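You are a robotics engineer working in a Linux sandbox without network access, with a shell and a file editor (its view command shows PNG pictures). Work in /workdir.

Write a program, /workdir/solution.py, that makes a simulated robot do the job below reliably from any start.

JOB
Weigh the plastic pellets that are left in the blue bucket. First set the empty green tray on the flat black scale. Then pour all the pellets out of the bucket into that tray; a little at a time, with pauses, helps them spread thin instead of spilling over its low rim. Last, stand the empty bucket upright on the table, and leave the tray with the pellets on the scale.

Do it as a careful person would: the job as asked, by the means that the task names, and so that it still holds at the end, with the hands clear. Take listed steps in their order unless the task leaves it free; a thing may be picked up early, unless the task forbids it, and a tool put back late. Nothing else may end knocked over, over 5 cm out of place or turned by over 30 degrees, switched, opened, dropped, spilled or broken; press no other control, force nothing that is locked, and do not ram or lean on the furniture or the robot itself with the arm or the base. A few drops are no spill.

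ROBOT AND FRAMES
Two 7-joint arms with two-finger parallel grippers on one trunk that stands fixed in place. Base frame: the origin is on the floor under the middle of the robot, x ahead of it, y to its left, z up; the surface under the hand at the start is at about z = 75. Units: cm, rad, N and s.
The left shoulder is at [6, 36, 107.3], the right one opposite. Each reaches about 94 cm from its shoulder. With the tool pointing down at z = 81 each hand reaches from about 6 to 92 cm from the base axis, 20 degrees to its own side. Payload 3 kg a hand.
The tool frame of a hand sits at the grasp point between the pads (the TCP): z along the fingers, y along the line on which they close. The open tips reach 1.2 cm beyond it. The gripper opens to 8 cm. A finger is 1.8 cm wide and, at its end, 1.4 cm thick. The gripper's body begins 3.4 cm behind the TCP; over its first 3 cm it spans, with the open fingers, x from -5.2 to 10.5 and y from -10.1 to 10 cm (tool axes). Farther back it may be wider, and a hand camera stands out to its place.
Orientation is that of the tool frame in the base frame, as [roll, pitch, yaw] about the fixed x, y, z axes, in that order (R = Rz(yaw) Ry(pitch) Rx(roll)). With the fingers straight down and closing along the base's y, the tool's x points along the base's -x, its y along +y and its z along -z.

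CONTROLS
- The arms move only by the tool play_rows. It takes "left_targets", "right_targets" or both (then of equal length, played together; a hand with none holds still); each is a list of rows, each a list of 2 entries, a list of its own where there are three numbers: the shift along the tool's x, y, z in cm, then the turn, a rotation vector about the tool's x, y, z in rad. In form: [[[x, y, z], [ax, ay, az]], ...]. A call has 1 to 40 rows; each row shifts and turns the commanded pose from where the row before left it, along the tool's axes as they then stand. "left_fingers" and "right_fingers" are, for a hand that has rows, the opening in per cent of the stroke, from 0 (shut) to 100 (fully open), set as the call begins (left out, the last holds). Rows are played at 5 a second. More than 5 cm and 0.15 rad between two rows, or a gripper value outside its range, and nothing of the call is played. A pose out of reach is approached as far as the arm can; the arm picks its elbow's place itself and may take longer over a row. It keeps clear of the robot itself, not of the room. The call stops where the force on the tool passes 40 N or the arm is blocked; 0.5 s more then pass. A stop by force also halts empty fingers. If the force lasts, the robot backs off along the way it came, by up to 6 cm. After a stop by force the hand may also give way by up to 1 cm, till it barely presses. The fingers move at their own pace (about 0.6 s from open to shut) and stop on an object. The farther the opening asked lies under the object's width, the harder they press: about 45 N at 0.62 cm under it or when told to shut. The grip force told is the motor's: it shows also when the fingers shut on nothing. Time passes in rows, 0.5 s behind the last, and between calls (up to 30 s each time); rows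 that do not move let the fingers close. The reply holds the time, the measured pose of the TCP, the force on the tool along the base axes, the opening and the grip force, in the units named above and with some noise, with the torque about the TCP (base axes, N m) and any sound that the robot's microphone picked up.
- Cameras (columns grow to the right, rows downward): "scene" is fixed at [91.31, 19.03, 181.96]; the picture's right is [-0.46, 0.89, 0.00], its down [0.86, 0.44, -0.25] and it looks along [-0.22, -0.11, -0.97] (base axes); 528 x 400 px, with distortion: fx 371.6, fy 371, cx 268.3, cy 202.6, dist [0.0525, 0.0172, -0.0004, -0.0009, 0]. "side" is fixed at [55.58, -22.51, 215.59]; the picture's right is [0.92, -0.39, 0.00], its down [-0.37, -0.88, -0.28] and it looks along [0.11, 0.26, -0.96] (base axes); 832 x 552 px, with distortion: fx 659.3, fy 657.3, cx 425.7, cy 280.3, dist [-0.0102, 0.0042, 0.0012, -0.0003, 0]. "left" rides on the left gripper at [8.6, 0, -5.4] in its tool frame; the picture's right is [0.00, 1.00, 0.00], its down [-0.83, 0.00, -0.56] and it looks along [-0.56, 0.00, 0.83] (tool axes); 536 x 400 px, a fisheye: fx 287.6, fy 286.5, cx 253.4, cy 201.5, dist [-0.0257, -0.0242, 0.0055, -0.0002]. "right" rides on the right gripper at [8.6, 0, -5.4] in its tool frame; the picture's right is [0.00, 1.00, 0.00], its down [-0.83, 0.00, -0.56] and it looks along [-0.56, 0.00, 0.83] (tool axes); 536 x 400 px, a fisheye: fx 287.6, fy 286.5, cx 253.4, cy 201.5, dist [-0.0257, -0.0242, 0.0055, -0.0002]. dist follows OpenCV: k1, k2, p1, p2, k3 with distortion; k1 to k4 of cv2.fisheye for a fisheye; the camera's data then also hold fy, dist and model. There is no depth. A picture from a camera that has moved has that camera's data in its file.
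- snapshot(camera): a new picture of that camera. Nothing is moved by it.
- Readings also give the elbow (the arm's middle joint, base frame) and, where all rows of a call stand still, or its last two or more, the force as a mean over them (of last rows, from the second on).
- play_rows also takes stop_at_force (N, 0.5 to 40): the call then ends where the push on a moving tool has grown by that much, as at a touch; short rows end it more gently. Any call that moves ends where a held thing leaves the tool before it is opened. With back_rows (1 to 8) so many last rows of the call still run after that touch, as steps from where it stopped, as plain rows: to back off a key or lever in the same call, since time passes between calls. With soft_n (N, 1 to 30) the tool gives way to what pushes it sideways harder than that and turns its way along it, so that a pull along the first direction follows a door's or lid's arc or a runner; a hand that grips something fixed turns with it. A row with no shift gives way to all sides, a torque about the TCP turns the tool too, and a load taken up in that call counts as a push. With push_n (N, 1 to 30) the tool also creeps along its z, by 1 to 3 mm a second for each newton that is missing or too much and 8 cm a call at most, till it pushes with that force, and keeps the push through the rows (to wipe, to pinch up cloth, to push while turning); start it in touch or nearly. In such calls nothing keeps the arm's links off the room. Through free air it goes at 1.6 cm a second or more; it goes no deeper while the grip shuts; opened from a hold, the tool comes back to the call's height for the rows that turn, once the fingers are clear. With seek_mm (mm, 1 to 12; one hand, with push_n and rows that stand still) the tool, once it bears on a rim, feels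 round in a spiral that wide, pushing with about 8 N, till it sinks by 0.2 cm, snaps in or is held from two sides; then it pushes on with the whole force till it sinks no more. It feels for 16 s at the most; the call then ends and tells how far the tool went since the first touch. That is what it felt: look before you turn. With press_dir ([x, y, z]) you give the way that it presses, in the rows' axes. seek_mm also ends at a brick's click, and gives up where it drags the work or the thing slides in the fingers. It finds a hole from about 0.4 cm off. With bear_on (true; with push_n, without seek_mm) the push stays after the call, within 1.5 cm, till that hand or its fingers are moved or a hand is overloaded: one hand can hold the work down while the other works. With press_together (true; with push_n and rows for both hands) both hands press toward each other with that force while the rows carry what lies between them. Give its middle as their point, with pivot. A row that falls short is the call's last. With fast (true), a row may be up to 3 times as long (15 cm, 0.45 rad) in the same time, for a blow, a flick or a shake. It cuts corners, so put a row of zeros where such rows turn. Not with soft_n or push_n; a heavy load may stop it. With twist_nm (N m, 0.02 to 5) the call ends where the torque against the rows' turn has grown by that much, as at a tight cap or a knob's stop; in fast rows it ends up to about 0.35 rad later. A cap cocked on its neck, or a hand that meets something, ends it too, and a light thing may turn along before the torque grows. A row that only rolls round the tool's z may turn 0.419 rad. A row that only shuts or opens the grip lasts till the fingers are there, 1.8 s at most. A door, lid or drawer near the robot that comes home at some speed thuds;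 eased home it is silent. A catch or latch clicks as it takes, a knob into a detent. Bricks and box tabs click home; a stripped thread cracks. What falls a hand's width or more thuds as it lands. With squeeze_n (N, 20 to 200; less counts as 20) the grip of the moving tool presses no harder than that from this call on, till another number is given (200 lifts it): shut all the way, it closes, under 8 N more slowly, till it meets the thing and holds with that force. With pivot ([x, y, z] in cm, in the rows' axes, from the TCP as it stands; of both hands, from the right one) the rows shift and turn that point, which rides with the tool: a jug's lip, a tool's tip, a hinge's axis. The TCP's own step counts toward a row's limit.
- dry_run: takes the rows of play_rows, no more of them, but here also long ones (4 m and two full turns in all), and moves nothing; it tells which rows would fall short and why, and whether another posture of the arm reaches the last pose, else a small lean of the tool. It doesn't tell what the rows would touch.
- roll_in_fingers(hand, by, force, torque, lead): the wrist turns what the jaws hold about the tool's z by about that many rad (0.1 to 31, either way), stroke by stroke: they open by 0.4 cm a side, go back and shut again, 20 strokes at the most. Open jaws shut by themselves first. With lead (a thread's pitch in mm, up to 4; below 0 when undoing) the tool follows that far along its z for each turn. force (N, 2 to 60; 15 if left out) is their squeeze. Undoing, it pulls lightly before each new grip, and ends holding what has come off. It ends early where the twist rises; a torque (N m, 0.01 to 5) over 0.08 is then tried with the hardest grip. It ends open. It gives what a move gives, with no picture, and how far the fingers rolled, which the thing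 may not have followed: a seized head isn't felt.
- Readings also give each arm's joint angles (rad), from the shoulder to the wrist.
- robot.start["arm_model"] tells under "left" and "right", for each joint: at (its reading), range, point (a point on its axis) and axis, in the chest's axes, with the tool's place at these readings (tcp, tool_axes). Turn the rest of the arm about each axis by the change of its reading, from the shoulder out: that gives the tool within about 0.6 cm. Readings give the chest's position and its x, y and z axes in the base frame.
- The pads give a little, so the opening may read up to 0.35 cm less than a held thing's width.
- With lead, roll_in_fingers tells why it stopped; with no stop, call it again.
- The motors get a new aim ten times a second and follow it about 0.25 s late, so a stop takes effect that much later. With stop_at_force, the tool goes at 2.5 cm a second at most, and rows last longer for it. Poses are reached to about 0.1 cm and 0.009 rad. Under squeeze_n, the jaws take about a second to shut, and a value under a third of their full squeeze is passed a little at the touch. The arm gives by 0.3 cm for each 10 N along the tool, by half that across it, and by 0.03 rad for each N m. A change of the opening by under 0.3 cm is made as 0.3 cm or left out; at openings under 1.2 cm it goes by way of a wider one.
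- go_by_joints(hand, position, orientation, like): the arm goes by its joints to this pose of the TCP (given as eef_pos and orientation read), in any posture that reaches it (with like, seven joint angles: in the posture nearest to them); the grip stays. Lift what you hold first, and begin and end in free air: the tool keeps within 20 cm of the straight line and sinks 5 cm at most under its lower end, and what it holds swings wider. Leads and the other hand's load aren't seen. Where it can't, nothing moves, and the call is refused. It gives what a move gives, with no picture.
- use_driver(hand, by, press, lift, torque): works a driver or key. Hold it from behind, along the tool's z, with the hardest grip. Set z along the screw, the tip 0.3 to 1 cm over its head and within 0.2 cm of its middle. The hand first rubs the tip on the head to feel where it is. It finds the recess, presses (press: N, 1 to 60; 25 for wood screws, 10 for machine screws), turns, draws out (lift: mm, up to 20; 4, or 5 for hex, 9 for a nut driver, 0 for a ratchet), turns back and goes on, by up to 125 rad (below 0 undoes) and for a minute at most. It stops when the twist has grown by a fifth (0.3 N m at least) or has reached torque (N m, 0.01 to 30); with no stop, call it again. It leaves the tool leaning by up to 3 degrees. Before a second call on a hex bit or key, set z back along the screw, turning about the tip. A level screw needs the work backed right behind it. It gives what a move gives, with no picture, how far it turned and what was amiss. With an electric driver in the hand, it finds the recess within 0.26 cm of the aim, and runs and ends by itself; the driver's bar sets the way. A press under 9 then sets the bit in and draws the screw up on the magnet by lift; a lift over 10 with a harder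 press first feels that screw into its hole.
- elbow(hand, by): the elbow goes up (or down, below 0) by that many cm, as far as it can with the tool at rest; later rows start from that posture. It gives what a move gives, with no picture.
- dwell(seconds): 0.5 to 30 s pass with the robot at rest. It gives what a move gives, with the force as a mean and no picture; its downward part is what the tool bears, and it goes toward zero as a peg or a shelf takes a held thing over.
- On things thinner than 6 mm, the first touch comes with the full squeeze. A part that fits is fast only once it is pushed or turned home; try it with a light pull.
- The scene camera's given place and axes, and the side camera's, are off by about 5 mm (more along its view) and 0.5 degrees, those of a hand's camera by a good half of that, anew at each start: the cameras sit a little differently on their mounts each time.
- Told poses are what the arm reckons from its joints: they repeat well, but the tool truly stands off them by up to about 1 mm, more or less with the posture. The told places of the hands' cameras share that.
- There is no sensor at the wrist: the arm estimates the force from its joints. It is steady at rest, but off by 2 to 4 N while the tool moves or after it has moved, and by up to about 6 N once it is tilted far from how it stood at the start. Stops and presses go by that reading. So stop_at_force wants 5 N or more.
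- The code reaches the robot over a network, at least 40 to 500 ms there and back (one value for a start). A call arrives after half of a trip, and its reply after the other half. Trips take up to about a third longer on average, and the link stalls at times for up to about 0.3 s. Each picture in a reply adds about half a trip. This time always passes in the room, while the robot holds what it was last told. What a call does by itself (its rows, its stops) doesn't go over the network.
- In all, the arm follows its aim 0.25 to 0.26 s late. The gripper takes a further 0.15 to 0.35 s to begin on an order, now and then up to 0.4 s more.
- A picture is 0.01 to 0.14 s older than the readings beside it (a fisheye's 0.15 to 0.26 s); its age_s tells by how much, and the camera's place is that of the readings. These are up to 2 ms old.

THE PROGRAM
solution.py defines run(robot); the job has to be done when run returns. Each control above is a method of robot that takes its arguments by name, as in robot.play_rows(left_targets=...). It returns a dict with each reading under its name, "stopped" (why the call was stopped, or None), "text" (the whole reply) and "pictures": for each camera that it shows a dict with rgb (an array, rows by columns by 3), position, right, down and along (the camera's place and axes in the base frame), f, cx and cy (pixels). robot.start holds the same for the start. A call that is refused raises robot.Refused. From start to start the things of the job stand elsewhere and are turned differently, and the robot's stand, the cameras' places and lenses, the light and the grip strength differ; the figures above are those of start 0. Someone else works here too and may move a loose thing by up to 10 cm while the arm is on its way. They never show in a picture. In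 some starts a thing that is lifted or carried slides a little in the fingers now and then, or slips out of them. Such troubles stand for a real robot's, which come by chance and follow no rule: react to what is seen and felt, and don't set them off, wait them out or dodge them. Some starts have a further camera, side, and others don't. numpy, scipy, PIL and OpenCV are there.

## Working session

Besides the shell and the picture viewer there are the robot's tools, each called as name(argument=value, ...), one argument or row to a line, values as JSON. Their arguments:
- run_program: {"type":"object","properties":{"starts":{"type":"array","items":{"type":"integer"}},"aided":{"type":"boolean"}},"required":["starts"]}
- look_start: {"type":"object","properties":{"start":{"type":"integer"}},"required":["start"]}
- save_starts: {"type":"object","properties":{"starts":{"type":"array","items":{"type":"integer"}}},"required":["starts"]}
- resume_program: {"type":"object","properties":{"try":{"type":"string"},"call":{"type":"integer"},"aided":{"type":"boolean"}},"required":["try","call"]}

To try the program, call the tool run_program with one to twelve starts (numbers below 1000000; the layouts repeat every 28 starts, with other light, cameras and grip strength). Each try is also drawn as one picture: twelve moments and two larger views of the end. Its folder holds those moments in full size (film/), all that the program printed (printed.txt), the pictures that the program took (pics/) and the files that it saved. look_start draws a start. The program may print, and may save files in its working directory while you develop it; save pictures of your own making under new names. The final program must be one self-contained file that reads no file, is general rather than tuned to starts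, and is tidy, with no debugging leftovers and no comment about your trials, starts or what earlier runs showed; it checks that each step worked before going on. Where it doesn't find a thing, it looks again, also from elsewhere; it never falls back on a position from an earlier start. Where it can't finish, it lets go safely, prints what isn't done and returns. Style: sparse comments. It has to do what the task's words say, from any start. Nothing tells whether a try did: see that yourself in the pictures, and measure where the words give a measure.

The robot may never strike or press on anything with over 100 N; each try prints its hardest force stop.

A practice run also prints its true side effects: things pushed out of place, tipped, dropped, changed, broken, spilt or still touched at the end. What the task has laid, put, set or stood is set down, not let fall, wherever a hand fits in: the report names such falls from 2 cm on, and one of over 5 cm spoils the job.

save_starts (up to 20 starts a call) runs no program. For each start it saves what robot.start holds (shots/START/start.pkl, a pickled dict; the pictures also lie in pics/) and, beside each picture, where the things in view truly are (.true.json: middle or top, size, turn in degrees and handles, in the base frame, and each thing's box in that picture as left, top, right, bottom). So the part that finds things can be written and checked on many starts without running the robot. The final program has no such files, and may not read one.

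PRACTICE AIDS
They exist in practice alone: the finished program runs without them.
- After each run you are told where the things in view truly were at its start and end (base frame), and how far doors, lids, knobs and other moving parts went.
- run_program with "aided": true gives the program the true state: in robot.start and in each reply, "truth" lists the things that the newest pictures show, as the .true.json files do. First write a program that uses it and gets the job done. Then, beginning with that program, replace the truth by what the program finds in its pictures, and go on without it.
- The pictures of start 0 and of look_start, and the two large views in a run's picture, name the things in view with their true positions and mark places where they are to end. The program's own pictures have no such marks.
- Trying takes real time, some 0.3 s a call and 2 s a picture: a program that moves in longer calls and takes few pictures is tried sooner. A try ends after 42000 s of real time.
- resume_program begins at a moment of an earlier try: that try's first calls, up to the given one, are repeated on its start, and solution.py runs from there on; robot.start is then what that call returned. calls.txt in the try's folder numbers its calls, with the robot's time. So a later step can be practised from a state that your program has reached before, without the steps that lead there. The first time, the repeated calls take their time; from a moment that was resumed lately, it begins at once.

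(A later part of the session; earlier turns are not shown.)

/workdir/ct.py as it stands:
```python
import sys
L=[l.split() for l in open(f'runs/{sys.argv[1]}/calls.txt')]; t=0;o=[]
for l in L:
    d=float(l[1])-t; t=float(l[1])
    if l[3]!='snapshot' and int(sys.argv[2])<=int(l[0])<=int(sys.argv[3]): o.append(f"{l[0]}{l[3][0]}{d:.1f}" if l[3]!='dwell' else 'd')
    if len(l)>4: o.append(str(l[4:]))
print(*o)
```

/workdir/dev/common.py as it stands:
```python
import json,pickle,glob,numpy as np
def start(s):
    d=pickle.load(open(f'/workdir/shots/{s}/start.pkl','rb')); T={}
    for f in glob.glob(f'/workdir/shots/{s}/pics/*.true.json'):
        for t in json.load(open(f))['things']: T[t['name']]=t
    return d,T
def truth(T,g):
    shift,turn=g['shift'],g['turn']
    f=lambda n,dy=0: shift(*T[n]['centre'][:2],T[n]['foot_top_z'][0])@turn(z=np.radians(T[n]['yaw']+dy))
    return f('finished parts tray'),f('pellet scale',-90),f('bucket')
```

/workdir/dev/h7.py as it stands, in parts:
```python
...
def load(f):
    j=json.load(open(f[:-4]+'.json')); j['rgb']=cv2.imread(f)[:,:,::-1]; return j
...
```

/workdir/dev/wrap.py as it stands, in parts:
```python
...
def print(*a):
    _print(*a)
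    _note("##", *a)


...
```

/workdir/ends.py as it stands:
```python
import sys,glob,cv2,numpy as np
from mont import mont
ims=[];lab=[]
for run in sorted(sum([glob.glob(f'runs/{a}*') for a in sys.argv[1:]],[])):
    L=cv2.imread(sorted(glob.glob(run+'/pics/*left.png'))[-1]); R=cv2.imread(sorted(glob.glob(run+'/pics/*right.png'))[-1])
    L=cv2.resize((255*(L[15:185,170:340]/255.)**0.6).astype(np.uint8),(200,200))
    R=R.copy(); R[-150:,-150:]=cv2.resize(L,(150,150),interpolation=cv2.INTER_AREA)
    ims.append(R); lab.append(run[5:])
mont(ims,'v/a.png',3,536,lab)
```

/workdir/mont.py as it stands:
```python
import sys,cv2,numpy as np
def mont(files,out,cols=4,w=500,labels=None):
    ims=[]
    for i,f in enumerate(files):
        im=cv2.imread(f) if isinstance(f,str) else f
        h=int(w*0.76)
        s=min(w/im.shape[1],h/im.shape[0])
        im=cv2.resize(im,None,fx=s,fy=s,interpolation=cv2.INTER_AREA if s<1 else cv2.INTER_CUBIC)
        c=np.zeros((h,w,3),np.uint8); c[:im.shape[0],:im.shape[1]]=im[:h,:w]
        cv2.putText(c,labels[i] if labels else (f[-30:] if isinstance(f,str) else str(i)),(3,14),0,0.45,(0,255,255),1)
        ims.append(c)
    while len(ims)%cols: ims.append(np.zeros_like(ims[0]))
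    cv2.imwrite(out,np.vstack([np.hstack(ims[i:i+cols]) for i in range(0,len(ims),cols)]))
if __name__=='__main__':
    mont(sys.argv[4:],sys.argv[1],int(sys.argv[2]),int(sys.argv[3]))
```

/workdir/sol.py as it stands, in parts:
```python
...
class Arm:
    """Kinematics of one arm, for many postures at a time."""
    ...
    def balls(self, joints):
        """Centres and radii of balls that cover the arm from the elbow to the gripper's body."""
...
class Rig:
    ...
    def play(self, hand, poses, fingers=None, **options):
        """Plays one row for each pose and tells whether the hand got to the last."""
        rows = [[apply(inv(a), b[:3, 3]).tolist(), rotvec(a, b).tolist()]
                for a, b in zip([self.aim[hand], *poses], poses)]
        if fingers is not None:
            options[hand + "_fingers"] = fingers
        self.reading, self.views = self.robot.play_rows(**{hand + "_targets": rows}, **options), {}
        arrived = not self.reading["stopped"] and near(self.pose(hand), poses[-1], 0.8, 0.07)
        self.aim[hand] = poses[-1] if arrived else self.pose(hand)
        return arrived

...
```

run_program(
  starts=[3040,3041,3042,3043,3044,3045,3046,3047,3048,3049,3050,3051],
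)

```text
start 3040: the program ran to its end; ended at 216 s after 202 calls; force stops 0; side effects: none; picture: runs/052_start3040/film.png
truly, at the start (base frame, cm): finished parts tray middle [68.0, -33.0, 77.0], turned 0.0 degrees; pellet scale middle [66.1, -2.9, 75.9], turned 3.0 degrees; bucket middle [70.0, 25.0, 88.2], turned 0.0 degrees; aisle row first table top top [139.0, -3.0, 75.0], turned 0.0 degrees; bucket handle middle [70.0, 11.7, 98.8], turned to 93.0 degrees (shut 93.0, open -93.0)
truly, at the end (base frame, cm): finished parts tray middle [66.2, -1.2, 78.8], turned 94.0 degrees; pellet scale middle [66.1, -2.9, 75.9], turned 3.0 degrees; bucket middle [70.4, 25.0, 88.2], turned 1.0 degrees; aisle row first table top top [139.0, -3.0, 75.0], turned 0.0 degrees; bucket handle middle [70.6, 11.8, 98.8], turned to 93.0 degrees (shut 93.0, open -93.0); pellet scale tare button middle [72.1, -11.2, 76.9], slid to -0.0 (shut 0.0, open 0.2)
truly, parts that move: bucket handle turns from 93 (shut) to -93 (open) degrees: 93 at the start, 86 to 93 on the way, 93 at the end; pellet scale tare button slides from 0 (shut) to 2 (open) mm: -0 at the start, -0 to -0 on the way, -0 at the end
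Done.

start 3041: the program ran to its end; ended at 363 s after 233 calls; force stops 0; side effects: none; picture: runs/052_start3041/film.png
truly, at the start (base frame, cm): finished parts tray middle [68.0, -23.0, 77.0], turned 0.0 degrees; pellet scale middle [68.2, 8.2, 75.9], turned 0.0 degrees; bucket middle [56.6, 37.1, 88.2], turned -170.0 degrees; aisle row first table top top [139.0, 7.0, 75.0], turned 0.0 degrees; bucket handle middle [54.2, 50.2, 98.8], turned to 93.0 degrees (shut 93.0, open -93.0); pellet scale tare button middle [73.7, -0.4, 76.9], slid to -0.0 (shut 0.0, open 0.2)
truly, at the end (base frame, cm): finished parts tray middle [68.4, 9.7, 78.8], turned 90.0 degrees; pellet scale middle [68.2, 8.2, 75.9], turned 0.0 degrees; bucket middle [55.6, 37.4, 88.2], turned 0.0 degrees; aisle row first table top top [139.0, 7.0, 75.0], turned 0.0 degrees; bucket handle middle [55.7, 24.2, 98.8], turned to 93.0 degrees (shut 93.0, open -93.0); pellet scale tare button middle [73.7, -0.4, 76.9], slid to -0.0 (shut 0.0, open 0.2)
truly, parts that move: bucket handle turns from 93 (shut) to -93 (open) degrees: 93 at the start, 86.4 to 93 on the way, 93 at the end; pellet scale tare button slides from 0 (shut) to 2 (open) mm: -0 at the start, -0 to -0 on the way, -0 at the end
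Done.

start 3042: the program ran to its end; ended at 201 s after 202 calls; force stops 0; side effects: none; picture: runs/052_start3042/film.png
truly, at the start (base frame, cm): finished parts tray middle [63.0, -28.0, 77.0], turned 0.0 degrees; pellet scale middle [55.0, 2.9, 75.9], turned 77.0 degrees; bucket middle [65.0, 30.0, 88.2], turned 0.0 degrees; aisle row first table top top [134.0, 2.0, 75.0], turned 0.0 degrees; bucket handle middle [65.0, 16.7, 98.8], turned to 93.0 degrees (shut 93.0, open -93.0); pellet scale tare button middle [64.6, 6.3, 76.9], slid to -0.0 (shut 0.0, open 0.2)
truly, at the end (base frame, cm): finished parts tray middle [53.1, 3.1, 78.8], turned -13.0 degrees; pellet scale middle [55.0, 2.9, 75.9], turned 77.0 degrees; bucket middle [64.6, 29.6, 88.2], turned 0.0 degrees; aisle row first table top top [134.0, 2.0, 75.0], turned 0.0 degrees; bucket handle middle [64.7, 16.3, 98.8], turned to 93.0 degrees (shut 93.0, open -93.0); pellet scale tare button middle [64.6, 6.3, 76.9], slid to -0.0 (shut 0.0, open 0.2)
truly, parts that move: bucket handle turns from 93 (shut) to -93 (open) degrees: 93 at the start, 86.8 to 93 on the way, 93 at the end; pellet scale tare button slides from 0 (shut) to 2 (open) mm: -0 at the start, -0 to -0 on the way, -0 at the end
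Done.

start 3043: the program ran to its end; ended at 303 s after 276 calls; force stops 1, the hardest at 53 N; side effects: none; picture: runs/052_start3043/film.png
truly, at the start (base frame, cm): finished parts tray middle [63.0, -23.0, 77.0], turned 0.0 degrees; pellet scale middle [68.9, 7.6, 75.9], turned 6.0 degrees; bucket middle [65.0, 35.0, 88.2], turned 0.0 degrees; aisle row first table top top [134.0, 7.0, 75.0], turned 0.0 degrees; bucket handle middle [65.0, 21.7, 98.8], turned to 93.0 degrees (shut 93.0, open -93.0); pellet scale tare button middle [75.2, -0.4, 76.9], slid to -0.0 (shut 0.0, open 0.2)
truly, at the end (base frame, cm): finished parts tray middle [69.1, 9.2, 78.8], turned 96.0 degrees; pellet scale middle [68.9, 7.6, 75.9], turned 6.0 degrees; bucket middle [62.5, 33.0, 88.2], turned 1.0 degrees; aisle row first table top top [134.0, 7.0, 75.0], turned 0.0 degrees; bucket handle middle [62.6, 19.7, 98.8], turned to 93.0 degrees (shut 93.0, open -93.0); pellet scale tare button middle [75.2, -0.4, 76.9], slid to -0.0 (shut 0.0, open 0.2)
truly, parts that move: bucket handle turns from 93 (shut) to -93 (open) degrees: 93 at the start, 82.9 to 93 on the way, 93 at the end; pellet scale tare button slides from 0 (shut) to 2 (open) mm: -0 at the start, -0 to -0 on the way, -0 at the end
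Starting over: the tray is no longer where it was
Starting over: the bucket has slid down to its rim
Done.

start 3044: the program ran to its end; ended at 207 s after 202 calls; force stops 0; side effects: none; picture: runs/052_start3044/film.png
truly, at the start (base frame, cm): finished parts tray middle [73.0, -23.0, 77.0], turned 0.0 degrees; pellet scale middle [82.5, 7.2, 75.9], turned 64.0 degrees; bucket middle [75.0, 35.0, 88.2], turned 0.0 degrees; aisle row first table top top [144.0, 7.0, 75.0], turned 0.0 degrees; bucket handle middle [75.0, 21.7, 98.8], turned to 93.0 degrees (shut 93.0, open -93.0)
truly, at the end (base frame, cm): finished parts tray middle [81.0, 7.8, 78.8], turned -27.0 degrees; pellet scale middle [82.5, 7.2, 75.9], turned 64.0 degrees; bucket middle [73.4, 34.8, 88.2], turned 1.0 degrees; aisle row first table top top [144.0, 7.0, 75.0], turned 0.0 degrees; bucket handle middle [73.6, 21.6, 98.8], turned to 93.0 degrees (shut 93.0, open -93.0); pellet scale tare button middle [92.6, 8.3, 76.9], slid to -0.0 (shut 0.0, open 0.2)
truly, parts that move: bucket handle turns from 93 (shut) to -93 (open) degrees: 93 at the start, 85.7 to 93 on the way, 93 at the end; pellet scale tare button slides from 0 (shut) to 2 (open) mm: -0 at the start, -0 to -0 on the way, -0 at the end
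Done.

start 3045: the program ran to its end; ended at 324 s after 240 calls; force stops 0; side effects: none; picture: runs/052_start3045/film.png
truly, at the start (base frame, cm): finished parts tray middle [68.0, -28.0, 77.0], turned 0.0 degrees; pellet scale middle [53.8, 0.3, 75.9], turned 91.0 degrees; bucket middle [57.3, 30.2, 88.2], turned -172.0 degrees; aisle row first table top top [139.0, 2.0, 75.0], turned 0.0 degrees; bucket handle middle [55.5, 43.3, 98.8], turned to 93.0 degrees (shut 93.0, open -93.0); pellet scale tare button middle [62.3, 6.0, 76.9], slid to -0.0 (shut 0.0, open 0.2)
truly, at the end (base frame, cm): finished parts tray middle [52.1, 0.4, 78.8], turned 1.0 degrees; pellet scale middle [53.8, 0.3, 75.9], turned 91.0 degrees; bucket middle [56.5, 30.5, 88.2], turned 0.0 degrees; aisle row first table top top [139.0, 2.0, 75.0], turned 0.0 degrees; bucket handle middle [56.5, 17.3, 98.8], turned to 93.0 degrees (shut 93.0, open -93.0); pellet scale tare button middle [62.3, 6.0, 76.9], slid to -0.0 (shut 0.0, open 0.2)
truly, parts that move: bucket handle turns from 93 (shut) to -93 (open) degrees: 93 at the start, 86.6 to 93 on the way, 93 at the end; pellet scale tare button slides from 0 (shut) to 2 (open) mm: -0 at the start, -0 to -0 on the way, -0 at the end
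Done.

start 3046: the program ran to its end; ended at 260 s after 240 calls; force stops 0; side effects: none; picture: runs/052_start3046/film.png
truly, at the start (base frame, cm): finished parts tray middle [53.0, -23.0, 77.0], turned 0.0 degrees; pellet scale middle [72.8, 10.3, 75.9], turned 88.0 degrees; bucket middle [39.1, 24.6, 88.2], turned -84.0 degrees; aisle row first table top top [124.0, 7.0, 75.0], turned 0.0 degrees; bucket handle middle [25.9, 23.3, 98.8], turned to 93.0 degrees (shut 93.0, open -93.0)
truly, at the end (base frame, cm): finished parts tray middle [70.7, 10.4, 78.8], turned -2.0 degrees; pellet scale middle [72.8, 10.3, 75.9], turned 88.0 degrees; bucket middle [47.3, 31.7, 88.2], turned -1.0 degrees; aisle row first table top top [124.0, 7.0, 75.0], turned 0.0 degrees; bucket handle middle [47.2, 18.5, 98.8], turned to 93.0 degrees (shut 93.0, open -93.0); pellet scale tare button middle [81.6, 15.5, 76.9], slid to -0.0 (shut 0.0, open 0.2)
truly, parts that move: bucket handle turns from 93 (shut) to -93 (open) degrees: 93 at the start, 85.3 to 93 on the way, 93 at the end; pellet scale tare button slides from 0 (shut) to 2 (open) mm: -0 at the start, -0 to -0 on the way, -0 at the end
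Starting over: the bucket has slid down to its rim
Done.

start 3047: the program ran to its end; ended at 303 s after 203 calls; force stops 0; side effects: none; picture: runs/052_start3047/film.png
truly, at the start (base frame, cm): finished parts tray middle [63.0, -23.0, 77.0], turned 0.0 degrees; pellet scale middle [45.9, -2.8, 75.9], turned -87.0 degrees; bucket middle [50.3, 28.0, 88.2], turned 7.0 degrees; aisle row first table top top [134.0, 7.0, 75.0], turned 0.0 degrees; bucket handle middle [52.0, 14.8, 98.8], turned to 93.0 degrees (shut 93.0, open -93.0)
truly, at the end (base frame, cm): finished parts tray middle [47.7, -2.5, 78.8], turned 3.0 degrees; pellet scale middle [45.9, -2.8, 75.9], turned -87.0 degrees; bucket middle [50.4, 27.7, 88.2], turned -1.0 degrees; aisle row first table top top [134.0, 7.0, 75.0], turned 0.0 degrees; bucket handle middle [50.2, 14.5, 98.8], turned to 93.0 degrees (shut 93.0, open -93.0); pellet scale tare button middle [37.6, -8.7, 76.9], slid to -0.0 (shut 0.0, open 0.2)
truly, parts that move: bucket handle turns from 93 (shut) to -93 (open) degrees: 93 at the start, 86.6 to 93 on the way, 93 at the end; pellet scale tare button slides from 0 (shut) to 2 (open) mm: -0 at the start, -0 to -0 on the way, -0 at the end
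Done.

start 3048: the program ran to its end; ended at 238 s after 202 calls; force stops 0; side effects: none; picture: runs/052_start3048/film.png
truly, at the start (base frame, cm): finished parts tray middle [68.0, -28.0, 77.0], turned 0.0 degrees; pellet scale middle [86.6, 0.8, 75.9], turned 178.0 degrees; bucket middle [70.0, 30.0, 88.2], turned 0.0 degrees; aisle row first table top top [139.0, 2.0, 75.0], turned 0.0 degrees; bucket handle middle [70.0, 16.7, 98.8], turned to 93.0 degrees (shut 93.0, open -93.0); pellet scale tare button middle [81.4, 9.6, 76.9], slid to -0.0 (shut 0.0, open 0.2)
truly, at the end (base frame, cm): finished parts tray middle [86.6, -1.4, 78.8], turned 88.0 degrees; pellet scale middle [86.6, 0.8, 75.9], turned 178.0 degrees; bucket middle [68.9, 29.7, 88.2], turned -1.0 degrees; aisle row first table top top [139.0, 2.0, 75.0], turned 0.0 degrees; bucket handle middle [68.7, 16.4, 98.8], turned to 93.0 degrees (shut 93.0, open -93.0); pellet scale tare button middle [81.4, 9.6, 76.9], slid to -0.0 (shut 0.0, open 0.2)
truly, parts that move: bucket handle turns from 93 (shut) to -93 (open) degrees: 93 at the start, 86.5 to 93 on the way, 93 at the end; pellet scale tare button slides from 0 (shut) to 2 (open) mm: -0 at the start, -0 to -0 on the way, -0 at the end
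Done.

start 3049: the program ran to its end; ended at 235 s after 202 calls; force stops 0; side effects: none; picture: runs/052_start3049/film.png
truly, at the start (base frame, cm): finished parts tray middle [68.0, -33.0, 77.0], turned 0.0 degrees; pellet scale middle [70.0, -7.0, 75.9], turned 90.0 degrees; bucket middle [53.2, 36.7, 88.2], turned -9.0 degrees; aisle row first table top top [139.0, -3.0, 75.0], turned 0.0 degrees; bucket handle middle [51.1, 23.6, 98.8], turned to 93.0 degrees (shut 93.0, open -93.0); pellet scale tare button middle [78.6, -1.5, 76.9], slid to -0.0 (shut 0.0, open 0.2)
truly, at the end (base frame, cm): finished parts tray middle [68.3, -7.1, 78.8], turned 0.0 degrees; pellet scale middle [70.0, -7.0, 75.9], turned 90.0 degrees; bucket middle [53.0, 36.4, 88.2], turned 0.0 degrees; aisle row first table top top [139.0, -3.0, 75.0], turned 0.0 degrees; bucket handle middle [53.0, 23.1, 98.8], turned to 93.0 degrees (shut 93.0, open -93.0); pellet scale tare button middle [78.6, -1.5, 76.9], slid to -0.0 (shut 0.0, open 0.2)
truly, parts that move: bucket handle turns from 93 (shut) to -93 (open) degrees: 93 at the start, 85.5 to 93 on the way, 93 at the end; pellet scale tare button slides from 0 (shut) to 2 (open) mm: -0 at the start, -0 to -0 on the way, -0 at the end
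Done.

start 3050: the program ran to its end; ended at 295 s after 203 calls; force stops 0; side effects: none; picture: runs/052_start3050/film.png
truly, at the start (base frame, cm): finished parts tray middle [68.0, -28.0, 77.0], turned 0.0 degrees; pellet scale middle [72.1, 1.5, 75.9], turned 78.0 degrees; bucket middle [59.6, 32.3, 88.2], turned 92.0 degrees; aisle row first table top top [139.0, 2.0, 75.0], turned 0.0 degrees; bucket handle middle [72.9, 32.6, 98.8], turned to 93.0 degrees (shut 93.0, open -93.0); pellet scale tare button middle [81.6, 5.1, 76.9], slid to -0.0 (shut 0.0, open 0.2)
truly, at the end (base frame, cm): finished parts tray middle [70.2, 1.4, 78.8], turned -11.0 degrees; pellet scale middle [72.1, 1.5, 75.9], turned 78.0 degrees; bucket middle [58.1, 32.0, 88.2], turned 0.0 degrees; aisle row first table top top [139.0, 2.0, 75.0], turned 0.0 degrees; bucket handle middle [58.0, 18.7, 98.8], turned to 93.0 degrees (shut 93.0, open -93.0); pellet scale tare button middle [81.6, 5.1, 76.9], slid to -0.0 (shut 0.0, open 0.2)
truly, parts that move: bucket handle turns from 93 (shut) to -93 (open) degrees: 93 at the start, 86 to 93 on the way, 93 at the end; pellet scale tare button slides from 0 (shut) to 2 (open) mm: -0 at the start, -0 to -0 on the way, -0 at the end
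Done.

start 3051: the program ran to its end; ended at 230 s after 203 calls; force stops 0; side effects: none; picture: runs/052_start3051/film.png
truly, at the start (base frame, cm): finished parts tray middle [63.0, -28.0, 77.0], turned 0.0 degrees; pellet scale middle [53.8, 1.0, 75.9], turned -81.0 degrees; bucket middle [65.0, 30.0, 88.2], turned 0.0 degrees; aisle row first table top top [134.0, 2.0, 75.0], turned 0.0 degrees; bucket handle middle [65.0, 16.7, 98.8], turned to 93.0 degrees (shut 93.0, open -93.0); pellet scale tare button middle [46.2, -5.8, 76.9], slid to -0.0 (shut 0.0, open 0.2)
truly, at the end (base frame, cm): finished parts tray middle [55.7, 1.0, 78.8], turned 9.0 degrees; pellet scale middle [53.8, 1.0, 75.9], turned -81.0 degrees; bucket middle [64.2, 30.4, 88.2], turned 1.0 degrees; aisle row first table top top [134.0, 2.0, 75.0], turned 0.0 degrees; pellet scale tare button middle [46.2, -5.8, 76.9], slid to -0.0 (shut 0.0, open 0.2); bucket handle middle [64.4, 17.1, 98.8], turned to 93.0 degrees (shut 93.0, open -93.0)
truly, parts that move: bucket handle turns from 93 (shut) to -93 (open) degrees: 93 at the start, 86.4 to 93 on the way, 93 at the end; pellet scale tare button slides from 0 (shut) to 2 (open) mm: -0 at the start, -0 to -0 on the way, -0 at the end
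Done.
```

```bash
cd /workdir && python3 ends.py 052; python3 ct.py 052_start3043 1 128;  python3 ct.py 052_start3043 245 280
```

```text
1p4.4 2p2.5 d 5p2.5 d 8p2.1 d 11p4.2 d 16p2.3 d 22p1.8 23p2.7 d 26p2.9 d 29p2.1 d 32p4.2 d 37p1.7 38p1.4 d d 42p1.6 d 47p4.7 d 52p3.1 53p0.8 54p1.1 d 56p1.8 57p4.3 d 60p1.4 d 63p4.1 64p2.0 d 67p4.5 d 72p2.3 73p1.6 d 75p2.0 76p1.2 d 78p2.0 d 82p1.3 d 86p2.8 d 90p2.3 d 94p3.0 d 98p3.6 99p1.6 d 101p1.8 d 107p2.6 108p1.6 109g1.5 110p3.8 d 113p2.2 d 116p4.6 117p2.1 d 120p4.5 d 125p2.3 126p1.6 d 128p2.0
247p3.2 d 251p3.2 d 255p3.8 d 259p2.8 d 263p2.5 d 267p3.8 268p1.6 d 270p1.8 271p2.1 d 274p3.2 d
```

View /workdir/v/a.png

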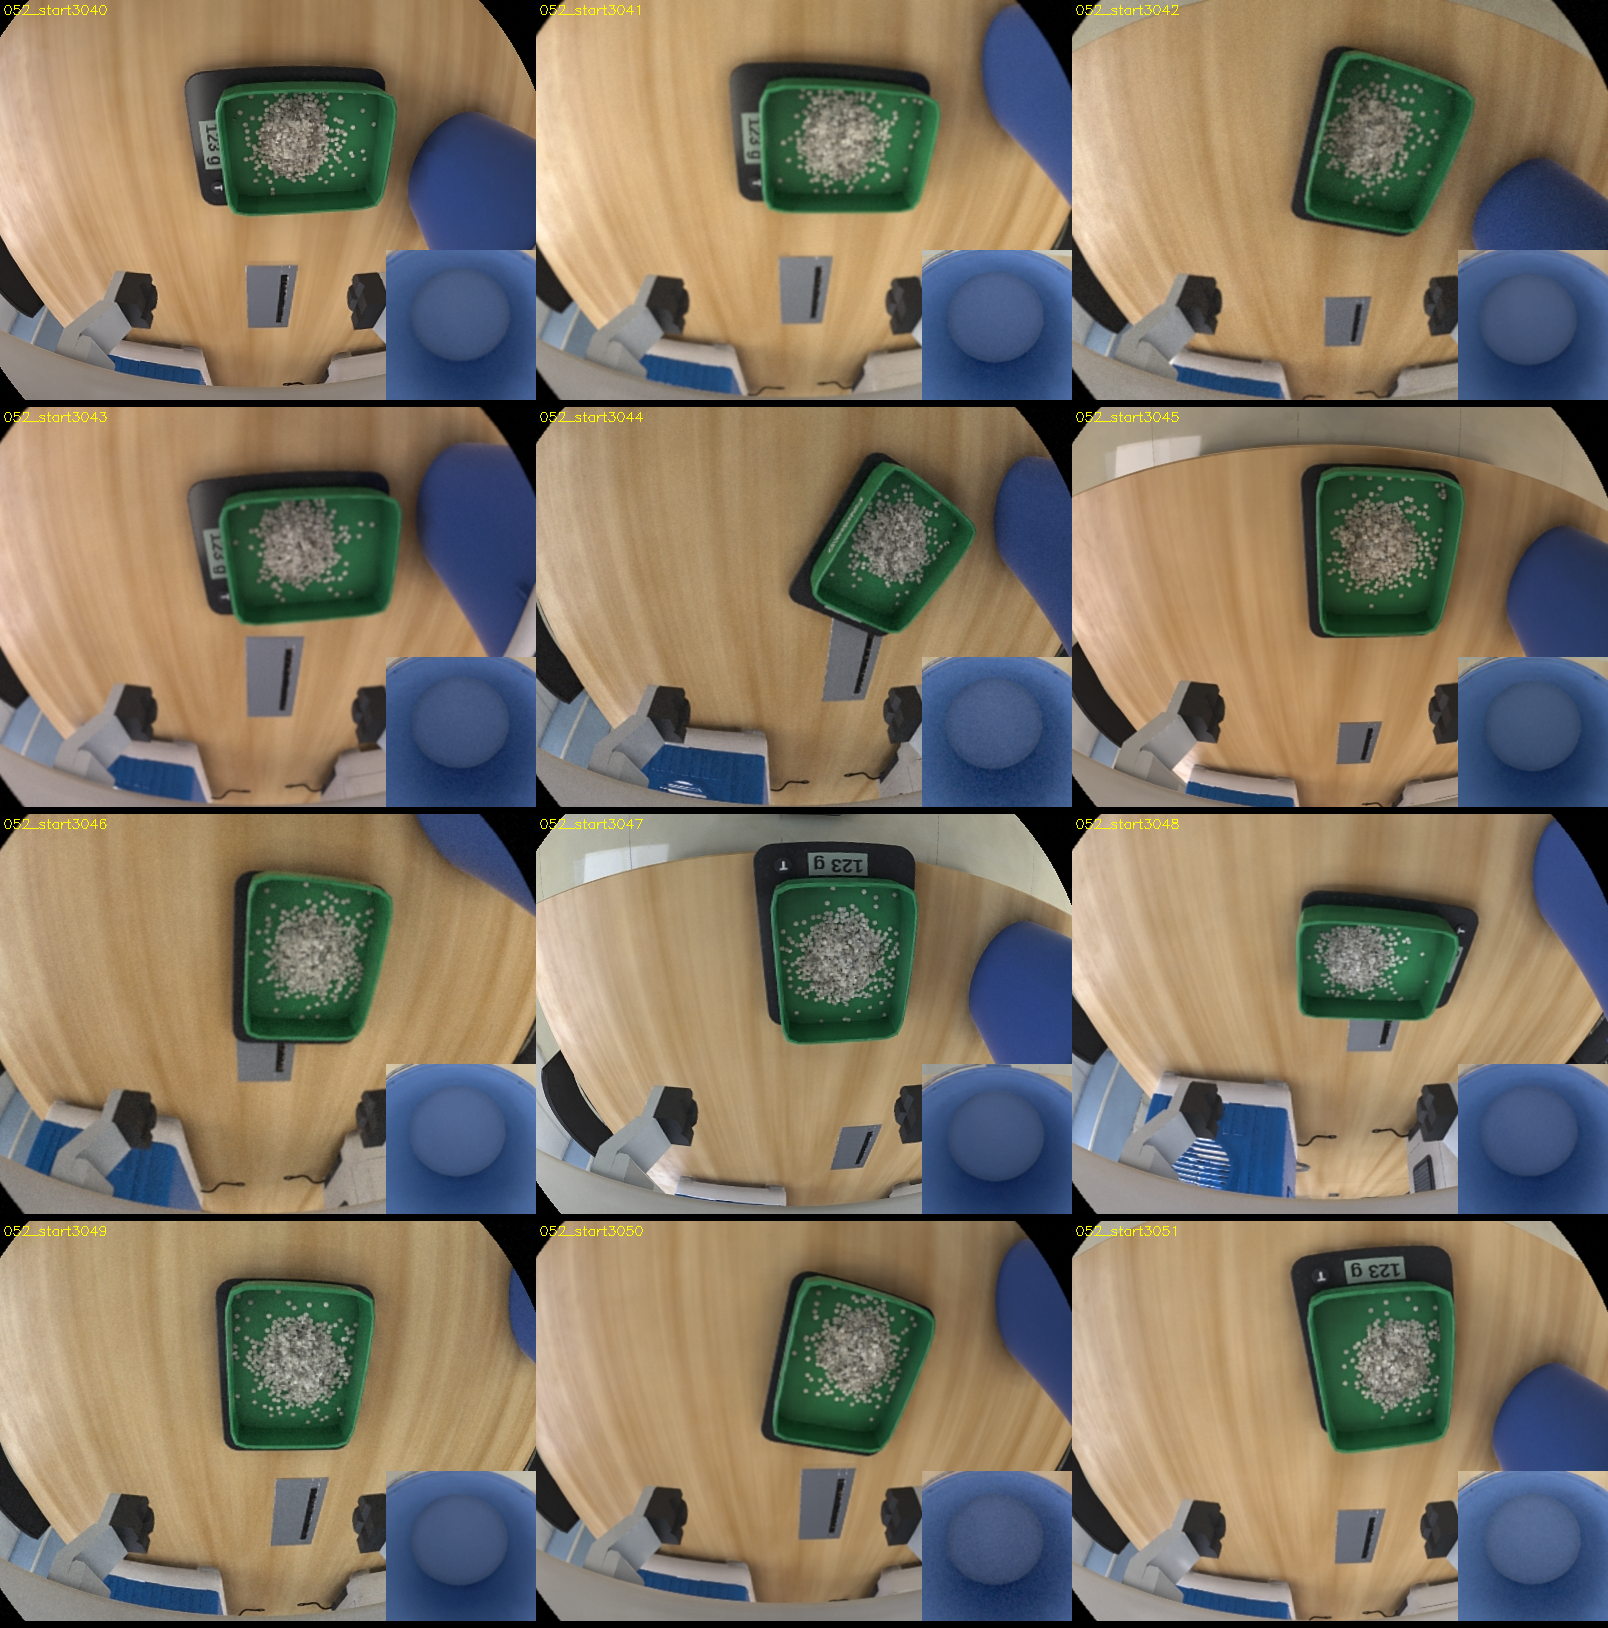

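```bash
cd /workdir && cat > solution.py <<'E'
def run(robot):
    print(robot.start["text"][:1500])
    for c in ("scene", "left", "right"):
        r = robot.snapshot(camera=c)
    print([t for t in r["truth"] if t["name"] == "bucket"])
E
```

```text
(no output)
```

resume_program(
  try="052_start3043",
  call=107,
  aided=true,
)

```text
start 3043: the program ran to its end; ended at 126 s after 3 calls; force stops 1, the hardest at 53 N; side effects: none; picture: runs/053_start3043/film.png
truly, at the start (base frame, cm): finished parts tray middle [63.0, -23.0, 77.0], turned 0.0 degrees; pellet scale middle [68.9, 7.6, 75.9], turned 6.0 degrees; bucket middle [65.0, 35.0, 88.2], turned 0.0 degrees; aisle row first table top top [134.0, 7.0, 75.0], turned 0.0 degrees; bucket handle middle [65.0, 21.7, 98.8], turned to 93.0 degrees (shut 93.0, open -93.0); pellet scale tare button middle [75.2, -0.4, 76.9], slid to -0.0 (shut 0.0, open 0.2)
truly, at the end (base frame, cm): finished parts tray middle [69.1, 9.2, 78.8], turned 96.0 degrees; pellet scale middle [68.9, 7.6, 75.9], turned 6.0 degrees; bucket middle [64.1, 33.5, 88.2], turned 1.0 degrees; aisle row first table top top [134.0, 7.0, 75.0], turned 0.0 degrees; bucket handle middle [64.3, 20.2, 98.8], turned to 93.0 degrees (shut 93.0, open -93.0); pellet scale tare button middle [75.2, -0.4, 76.9], slid to -0.0 (shut 0.0, open 0.2)
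truly, parts that move: bucket handle turns from 93 (shut) to -93 (open) degrees: 93 at the start, 84 to 93 on the way, 93 at the end; pellet scale tare button slides from 0 (shut) to 2 (open) mm: -0 at the start, -0 to -0 on the way, -0 at the end
time: 126.1
left_eef_pos: [59.37, 23.21, 109.32]
left_orientation: [2.649, -0.002, 2.899]
left_wrist_force: [0.0, 1.5, 0.7]
left_torque: [-0.34, -0.15, 0.04]
left_gripper_width: 7.22
left_grip_force: 0.1
left_joint angles: [0.208, 0.026, 0.183, 2.005, -0.524, 1.237, 0.353]
left_elbow: [14.4, 32.68, 138.71]
right_eef_pos: [58.3, 0.84, 101.62]
right_orientation: [3.114, 0.227, -3.006]
right_wrist_force: [-0.1, 1.1, -0.2]
right_torque: [-0.15, -0.1, -0.14]
right_gripper_width: 7.98
right_grip_force: 0.1
right_joint angles: [0.422, 0.232, 0.215, 1.979, -0.194, 0.73, 0.618]
right_elbow: [19.11, -28.19, 136.19]
right joints allow a turn about the tool's z of: [1.396, -4.712]
chest position: [0.06, 0.1, 107.3]
chest axes: [[1.0, 0.0005, -0.0003], [-0.0005, 1.0, -0.0006], [0.0003, 0.0006, 1.0]]
stops so far: 1, the hardest at 53 N
stopped in row 9 (left hand): the force on the tool passed its limit at 53 N (the readings are from after the stop); the commanded pose is now the measured one
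[{'name': 'bucket', 'centre': [64.1, 33.5, 88.2], 'size': [28.0, 27.6, 26.5], 'yaw': 1.0, 'tilt': 0, 'foot_top_z': [75.0, 101.5]}]
```

```bash
cd /workdir && cp final_v3.py solution.py && python3 - <<'E'
import cv2,glob,numpy as np
f=sorted(glob.glob('runs/053_start3043/pics/*.png'))[-3:]
cv2.imwrite('v/a.png',np.hstack([cv2.resize(cv2.imread(x),(536,400)) for x in f]));print(f)
E
```

```text
['runs/053_start3043/pics/128_scene.png', 'runs/053_start3043/pics/129_left.png', 'runs/053_start3043/pics/130_right.png']
```

View /workdir/v/a.png

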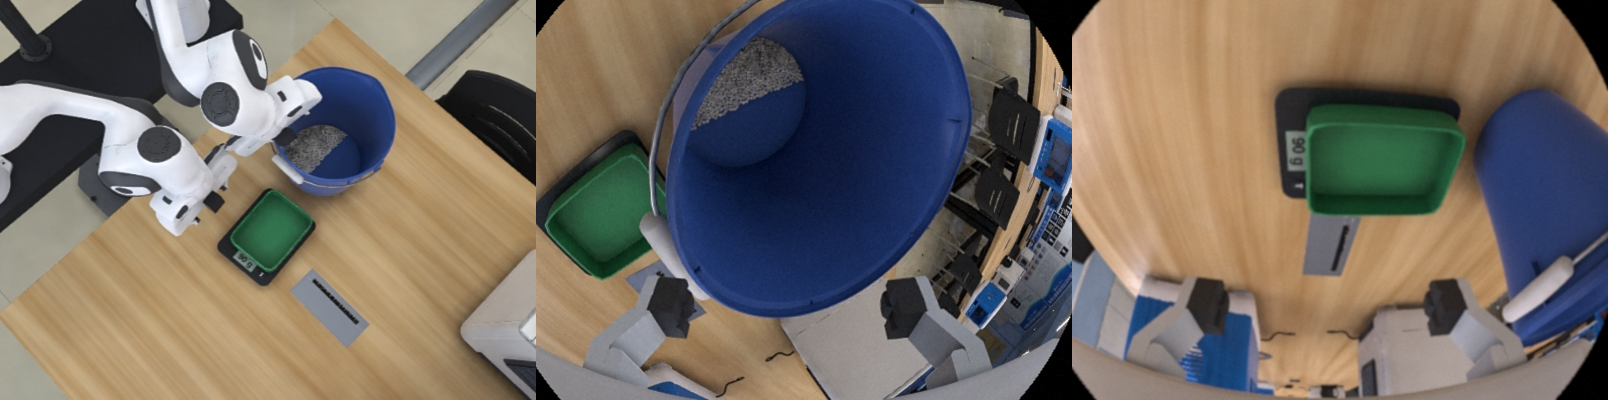

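```bash
cd /workdir && cat > dev/gaps.py <<'E'
import glob,re,ast,pickle,sys
sys.path.insert(0,'.')
from sol import *
st=pickle.load(open(sorted(glob.glob('shots/*/start.pkl'))[0],'rb'))
arms={h:Arm(st,h) for h in('left','right')}
def gap(q):
    (a,r),(b,_)=[arms[h].balls(np.array([q[h]])) for h in arms]
    g=norm(a[0][:,None]-b[0],axis=-1)-r[:,None]-r
    return round(g.min(),1),tuple(map(int,np.unravel_index(g.argmin(),g.shape)))
print(gap(dict(left=[0.208, 0.026, 0.183, 2.005, -0.524, 1.237, 0.353],right=[0.422, 0.232, 0.215, 1.979, -0.194, 0.73, 0.618])))
for p in sys.argv[1:]:
  for f in sorted(glob.glob(f'runs/{p}*/log.txt')):
    q={};o=[]
    for l in open(f):
        for h in arms:
            if h+'_targets' in l:
                q[h]=ast.literal_eval(re.findall(r'\[[^\]]*\]',l)[-1])
                if len(q)==2:o.append((*gap(q),l.split()[0]+h[0]))
    print(f[5:-8].replace('_start',':'),*[f"{a}{b}@{c}".replace(' ','') for a,b,c in sorted(o)[:1]],end='; ')
E
python3 dev/gaps.py 023 037 044 051; cat dev/p1.py
```

```text
(np.float64(0.6), (9, 8))
023:503 14.5(9,6)@32r; 023:513 12.9(9,8)@65l; 023:526 14.0(9,8)@124l; 023:528 13.4(9,4)@2r; 023:535 10.4(9,4)@44r; 023:545 11.8(9,4)@98r; 023:555 13.7(9,6)@60r; 023:66 15.0(9,8)@76l; 037:1020 12.8(9,4)@19r; 037:1021 12.4(9,4)@2r; 037:1022 14.5(9,6)@2r; 037:1023 4.1(4,6)@131r; 037:1024 12.5(5,8)@201l; 037:1025 8.3(6,4)@141r; 037:1026 14.2(9,6)@44r; 037:1027 13.3(9,6)@44r; 037:1028 11.0(4,8)@257l; 037:1029 14.4(9,6)@2r; 044:1030 12.9(9,8)@120l; 044:1031 13.9(9,6)@2r; 044:1035 14.5(9,6)@19r; 044:1040 13.2(9,6)@35r; 051:2021 5.4(6,5)@168r; 051:2022 13.8(9,6)@36r; 051:2023 15.9(6,4)@76r; 051:2029 12.2(9,4)@36r; 051:2031 12.9(9,6)@36r; 051:2033 10.5(9,4)@161r; 051:2037 14.5(9,6)@2r; 051:2038 12.9(6,8)@89l; 051:2039 13.5(9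,8)@203l; 051:2040 8.7(9,4)@90r; import sys,time; sys.path.insert(0,'dev'); sys.path.insert(0,'.')
from common import *
from sol import *
np.set_printoptions(precision=1,suppress=True,linewidth=200)
class Fake:
    class Refused(Exception): pass
    def __init__(s,d):
        s.start=d; s.r=dict(d); s.arms={h:Arm(d,h) for h in('left','right')}
    def play_rows(s,**k):
        h='left' if 'left_targets' in k else 'right'; q=np.array([s.r[h+'_joint angles']])
        T=shift(*s.r[h+'_eef_pos']); T[:3,:3]=Rotation.from_euler('xyz',s.r[h+'_orientation']).as_matrix()
        assert len(k[h+'_targets'])<=40
        for d,w in k[h+'_targets']:
            assert norm(d)<5 and norm(w)<0.15,(d,w)
            T=T@shift(*d)@turn(*w); q,_=s.arms[h].solve(q,T[None])
        R,p,_=s.arms[h].forward(q); s.r=dict(s.r); s.r[h+'_joint angles']=q[0]; s.r[h+'_eef_pos']=p[0,7]; s.r[h+'_orientation']=Rotation.from_matrix(R[0]).as_euler('xyz'); return s.r
    def go_by_joints(s,**k): raise Trouble('joints')
def test(s,jit=None):
    d,T=start(s); tray,scale,B=truth(T,globals()); t0=time.time()
    if jit: tray,scale,B=jit(tray,scale,B)
    j=Job(Fake(d)); rig=j.rig; rig.look=lambda *a:None; j.poses={TRAY:tray,SCALE:scale,BUCKET:B}; o=[s,scale[:2,3],B[:2,3],round(yaw_of(B)/DEG)]
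    try:
        j.view_from_above(BUCKET); j.view_from_above(TRAY)
        way,grip,goal=plan_tray(rig,tray,scale,B); o+=['|',grip[:3,3],round(np.arccos(-grip[2,2])/DEG),round(yaw_of(goal)/DEG)]
        assert rig.move('right',way+[tray@grip]+[p@grip for p in swing(tray,goal)]+[shift(z=9.5)@goal@grip]),'tray'
        j.poses[TRAY]=goal; j.view_from_above(TRAY)
        for _ in range(3):
            plan=plan_pour(rig,B,goal,scale)
            if plan: break
            way,g,st=plan_turn(rig,B,scale); o+=['TURN',g[:3,3],st[:2,3],round(yaw_of(st)/DEG)]
            assert rig.move('left',way+[p@g for p in [B]+swing(B,st)]+[shift(z=9.5)@st@g]),'turn'; B=j.poses[BUCKET]=st; j.view_from_above(BUCKET)
        (way,stand,lw,yaw,pull),room=plan; o+=['|',stand[:2,3]-B[:2,3],round(yaw/DEG),pull]
        W=watching_poses(goal,yaw,room); rig.travel('right',W,B); o+=['watch',len(W),rig.aim['right'][:3,3],rig.aim['right'][:3,2],rig.joints('right')]
        j.view_from_above(TRAY)
    except (Trouble,AssertionError,TypeError) as e: o+=['FAIL',repr(e)]
    print(*o,round(time.time()-t0),flush=True)
if __name__=='__main__':
    for s in range(int(sys.argv[1]),28,2): test(s)
```

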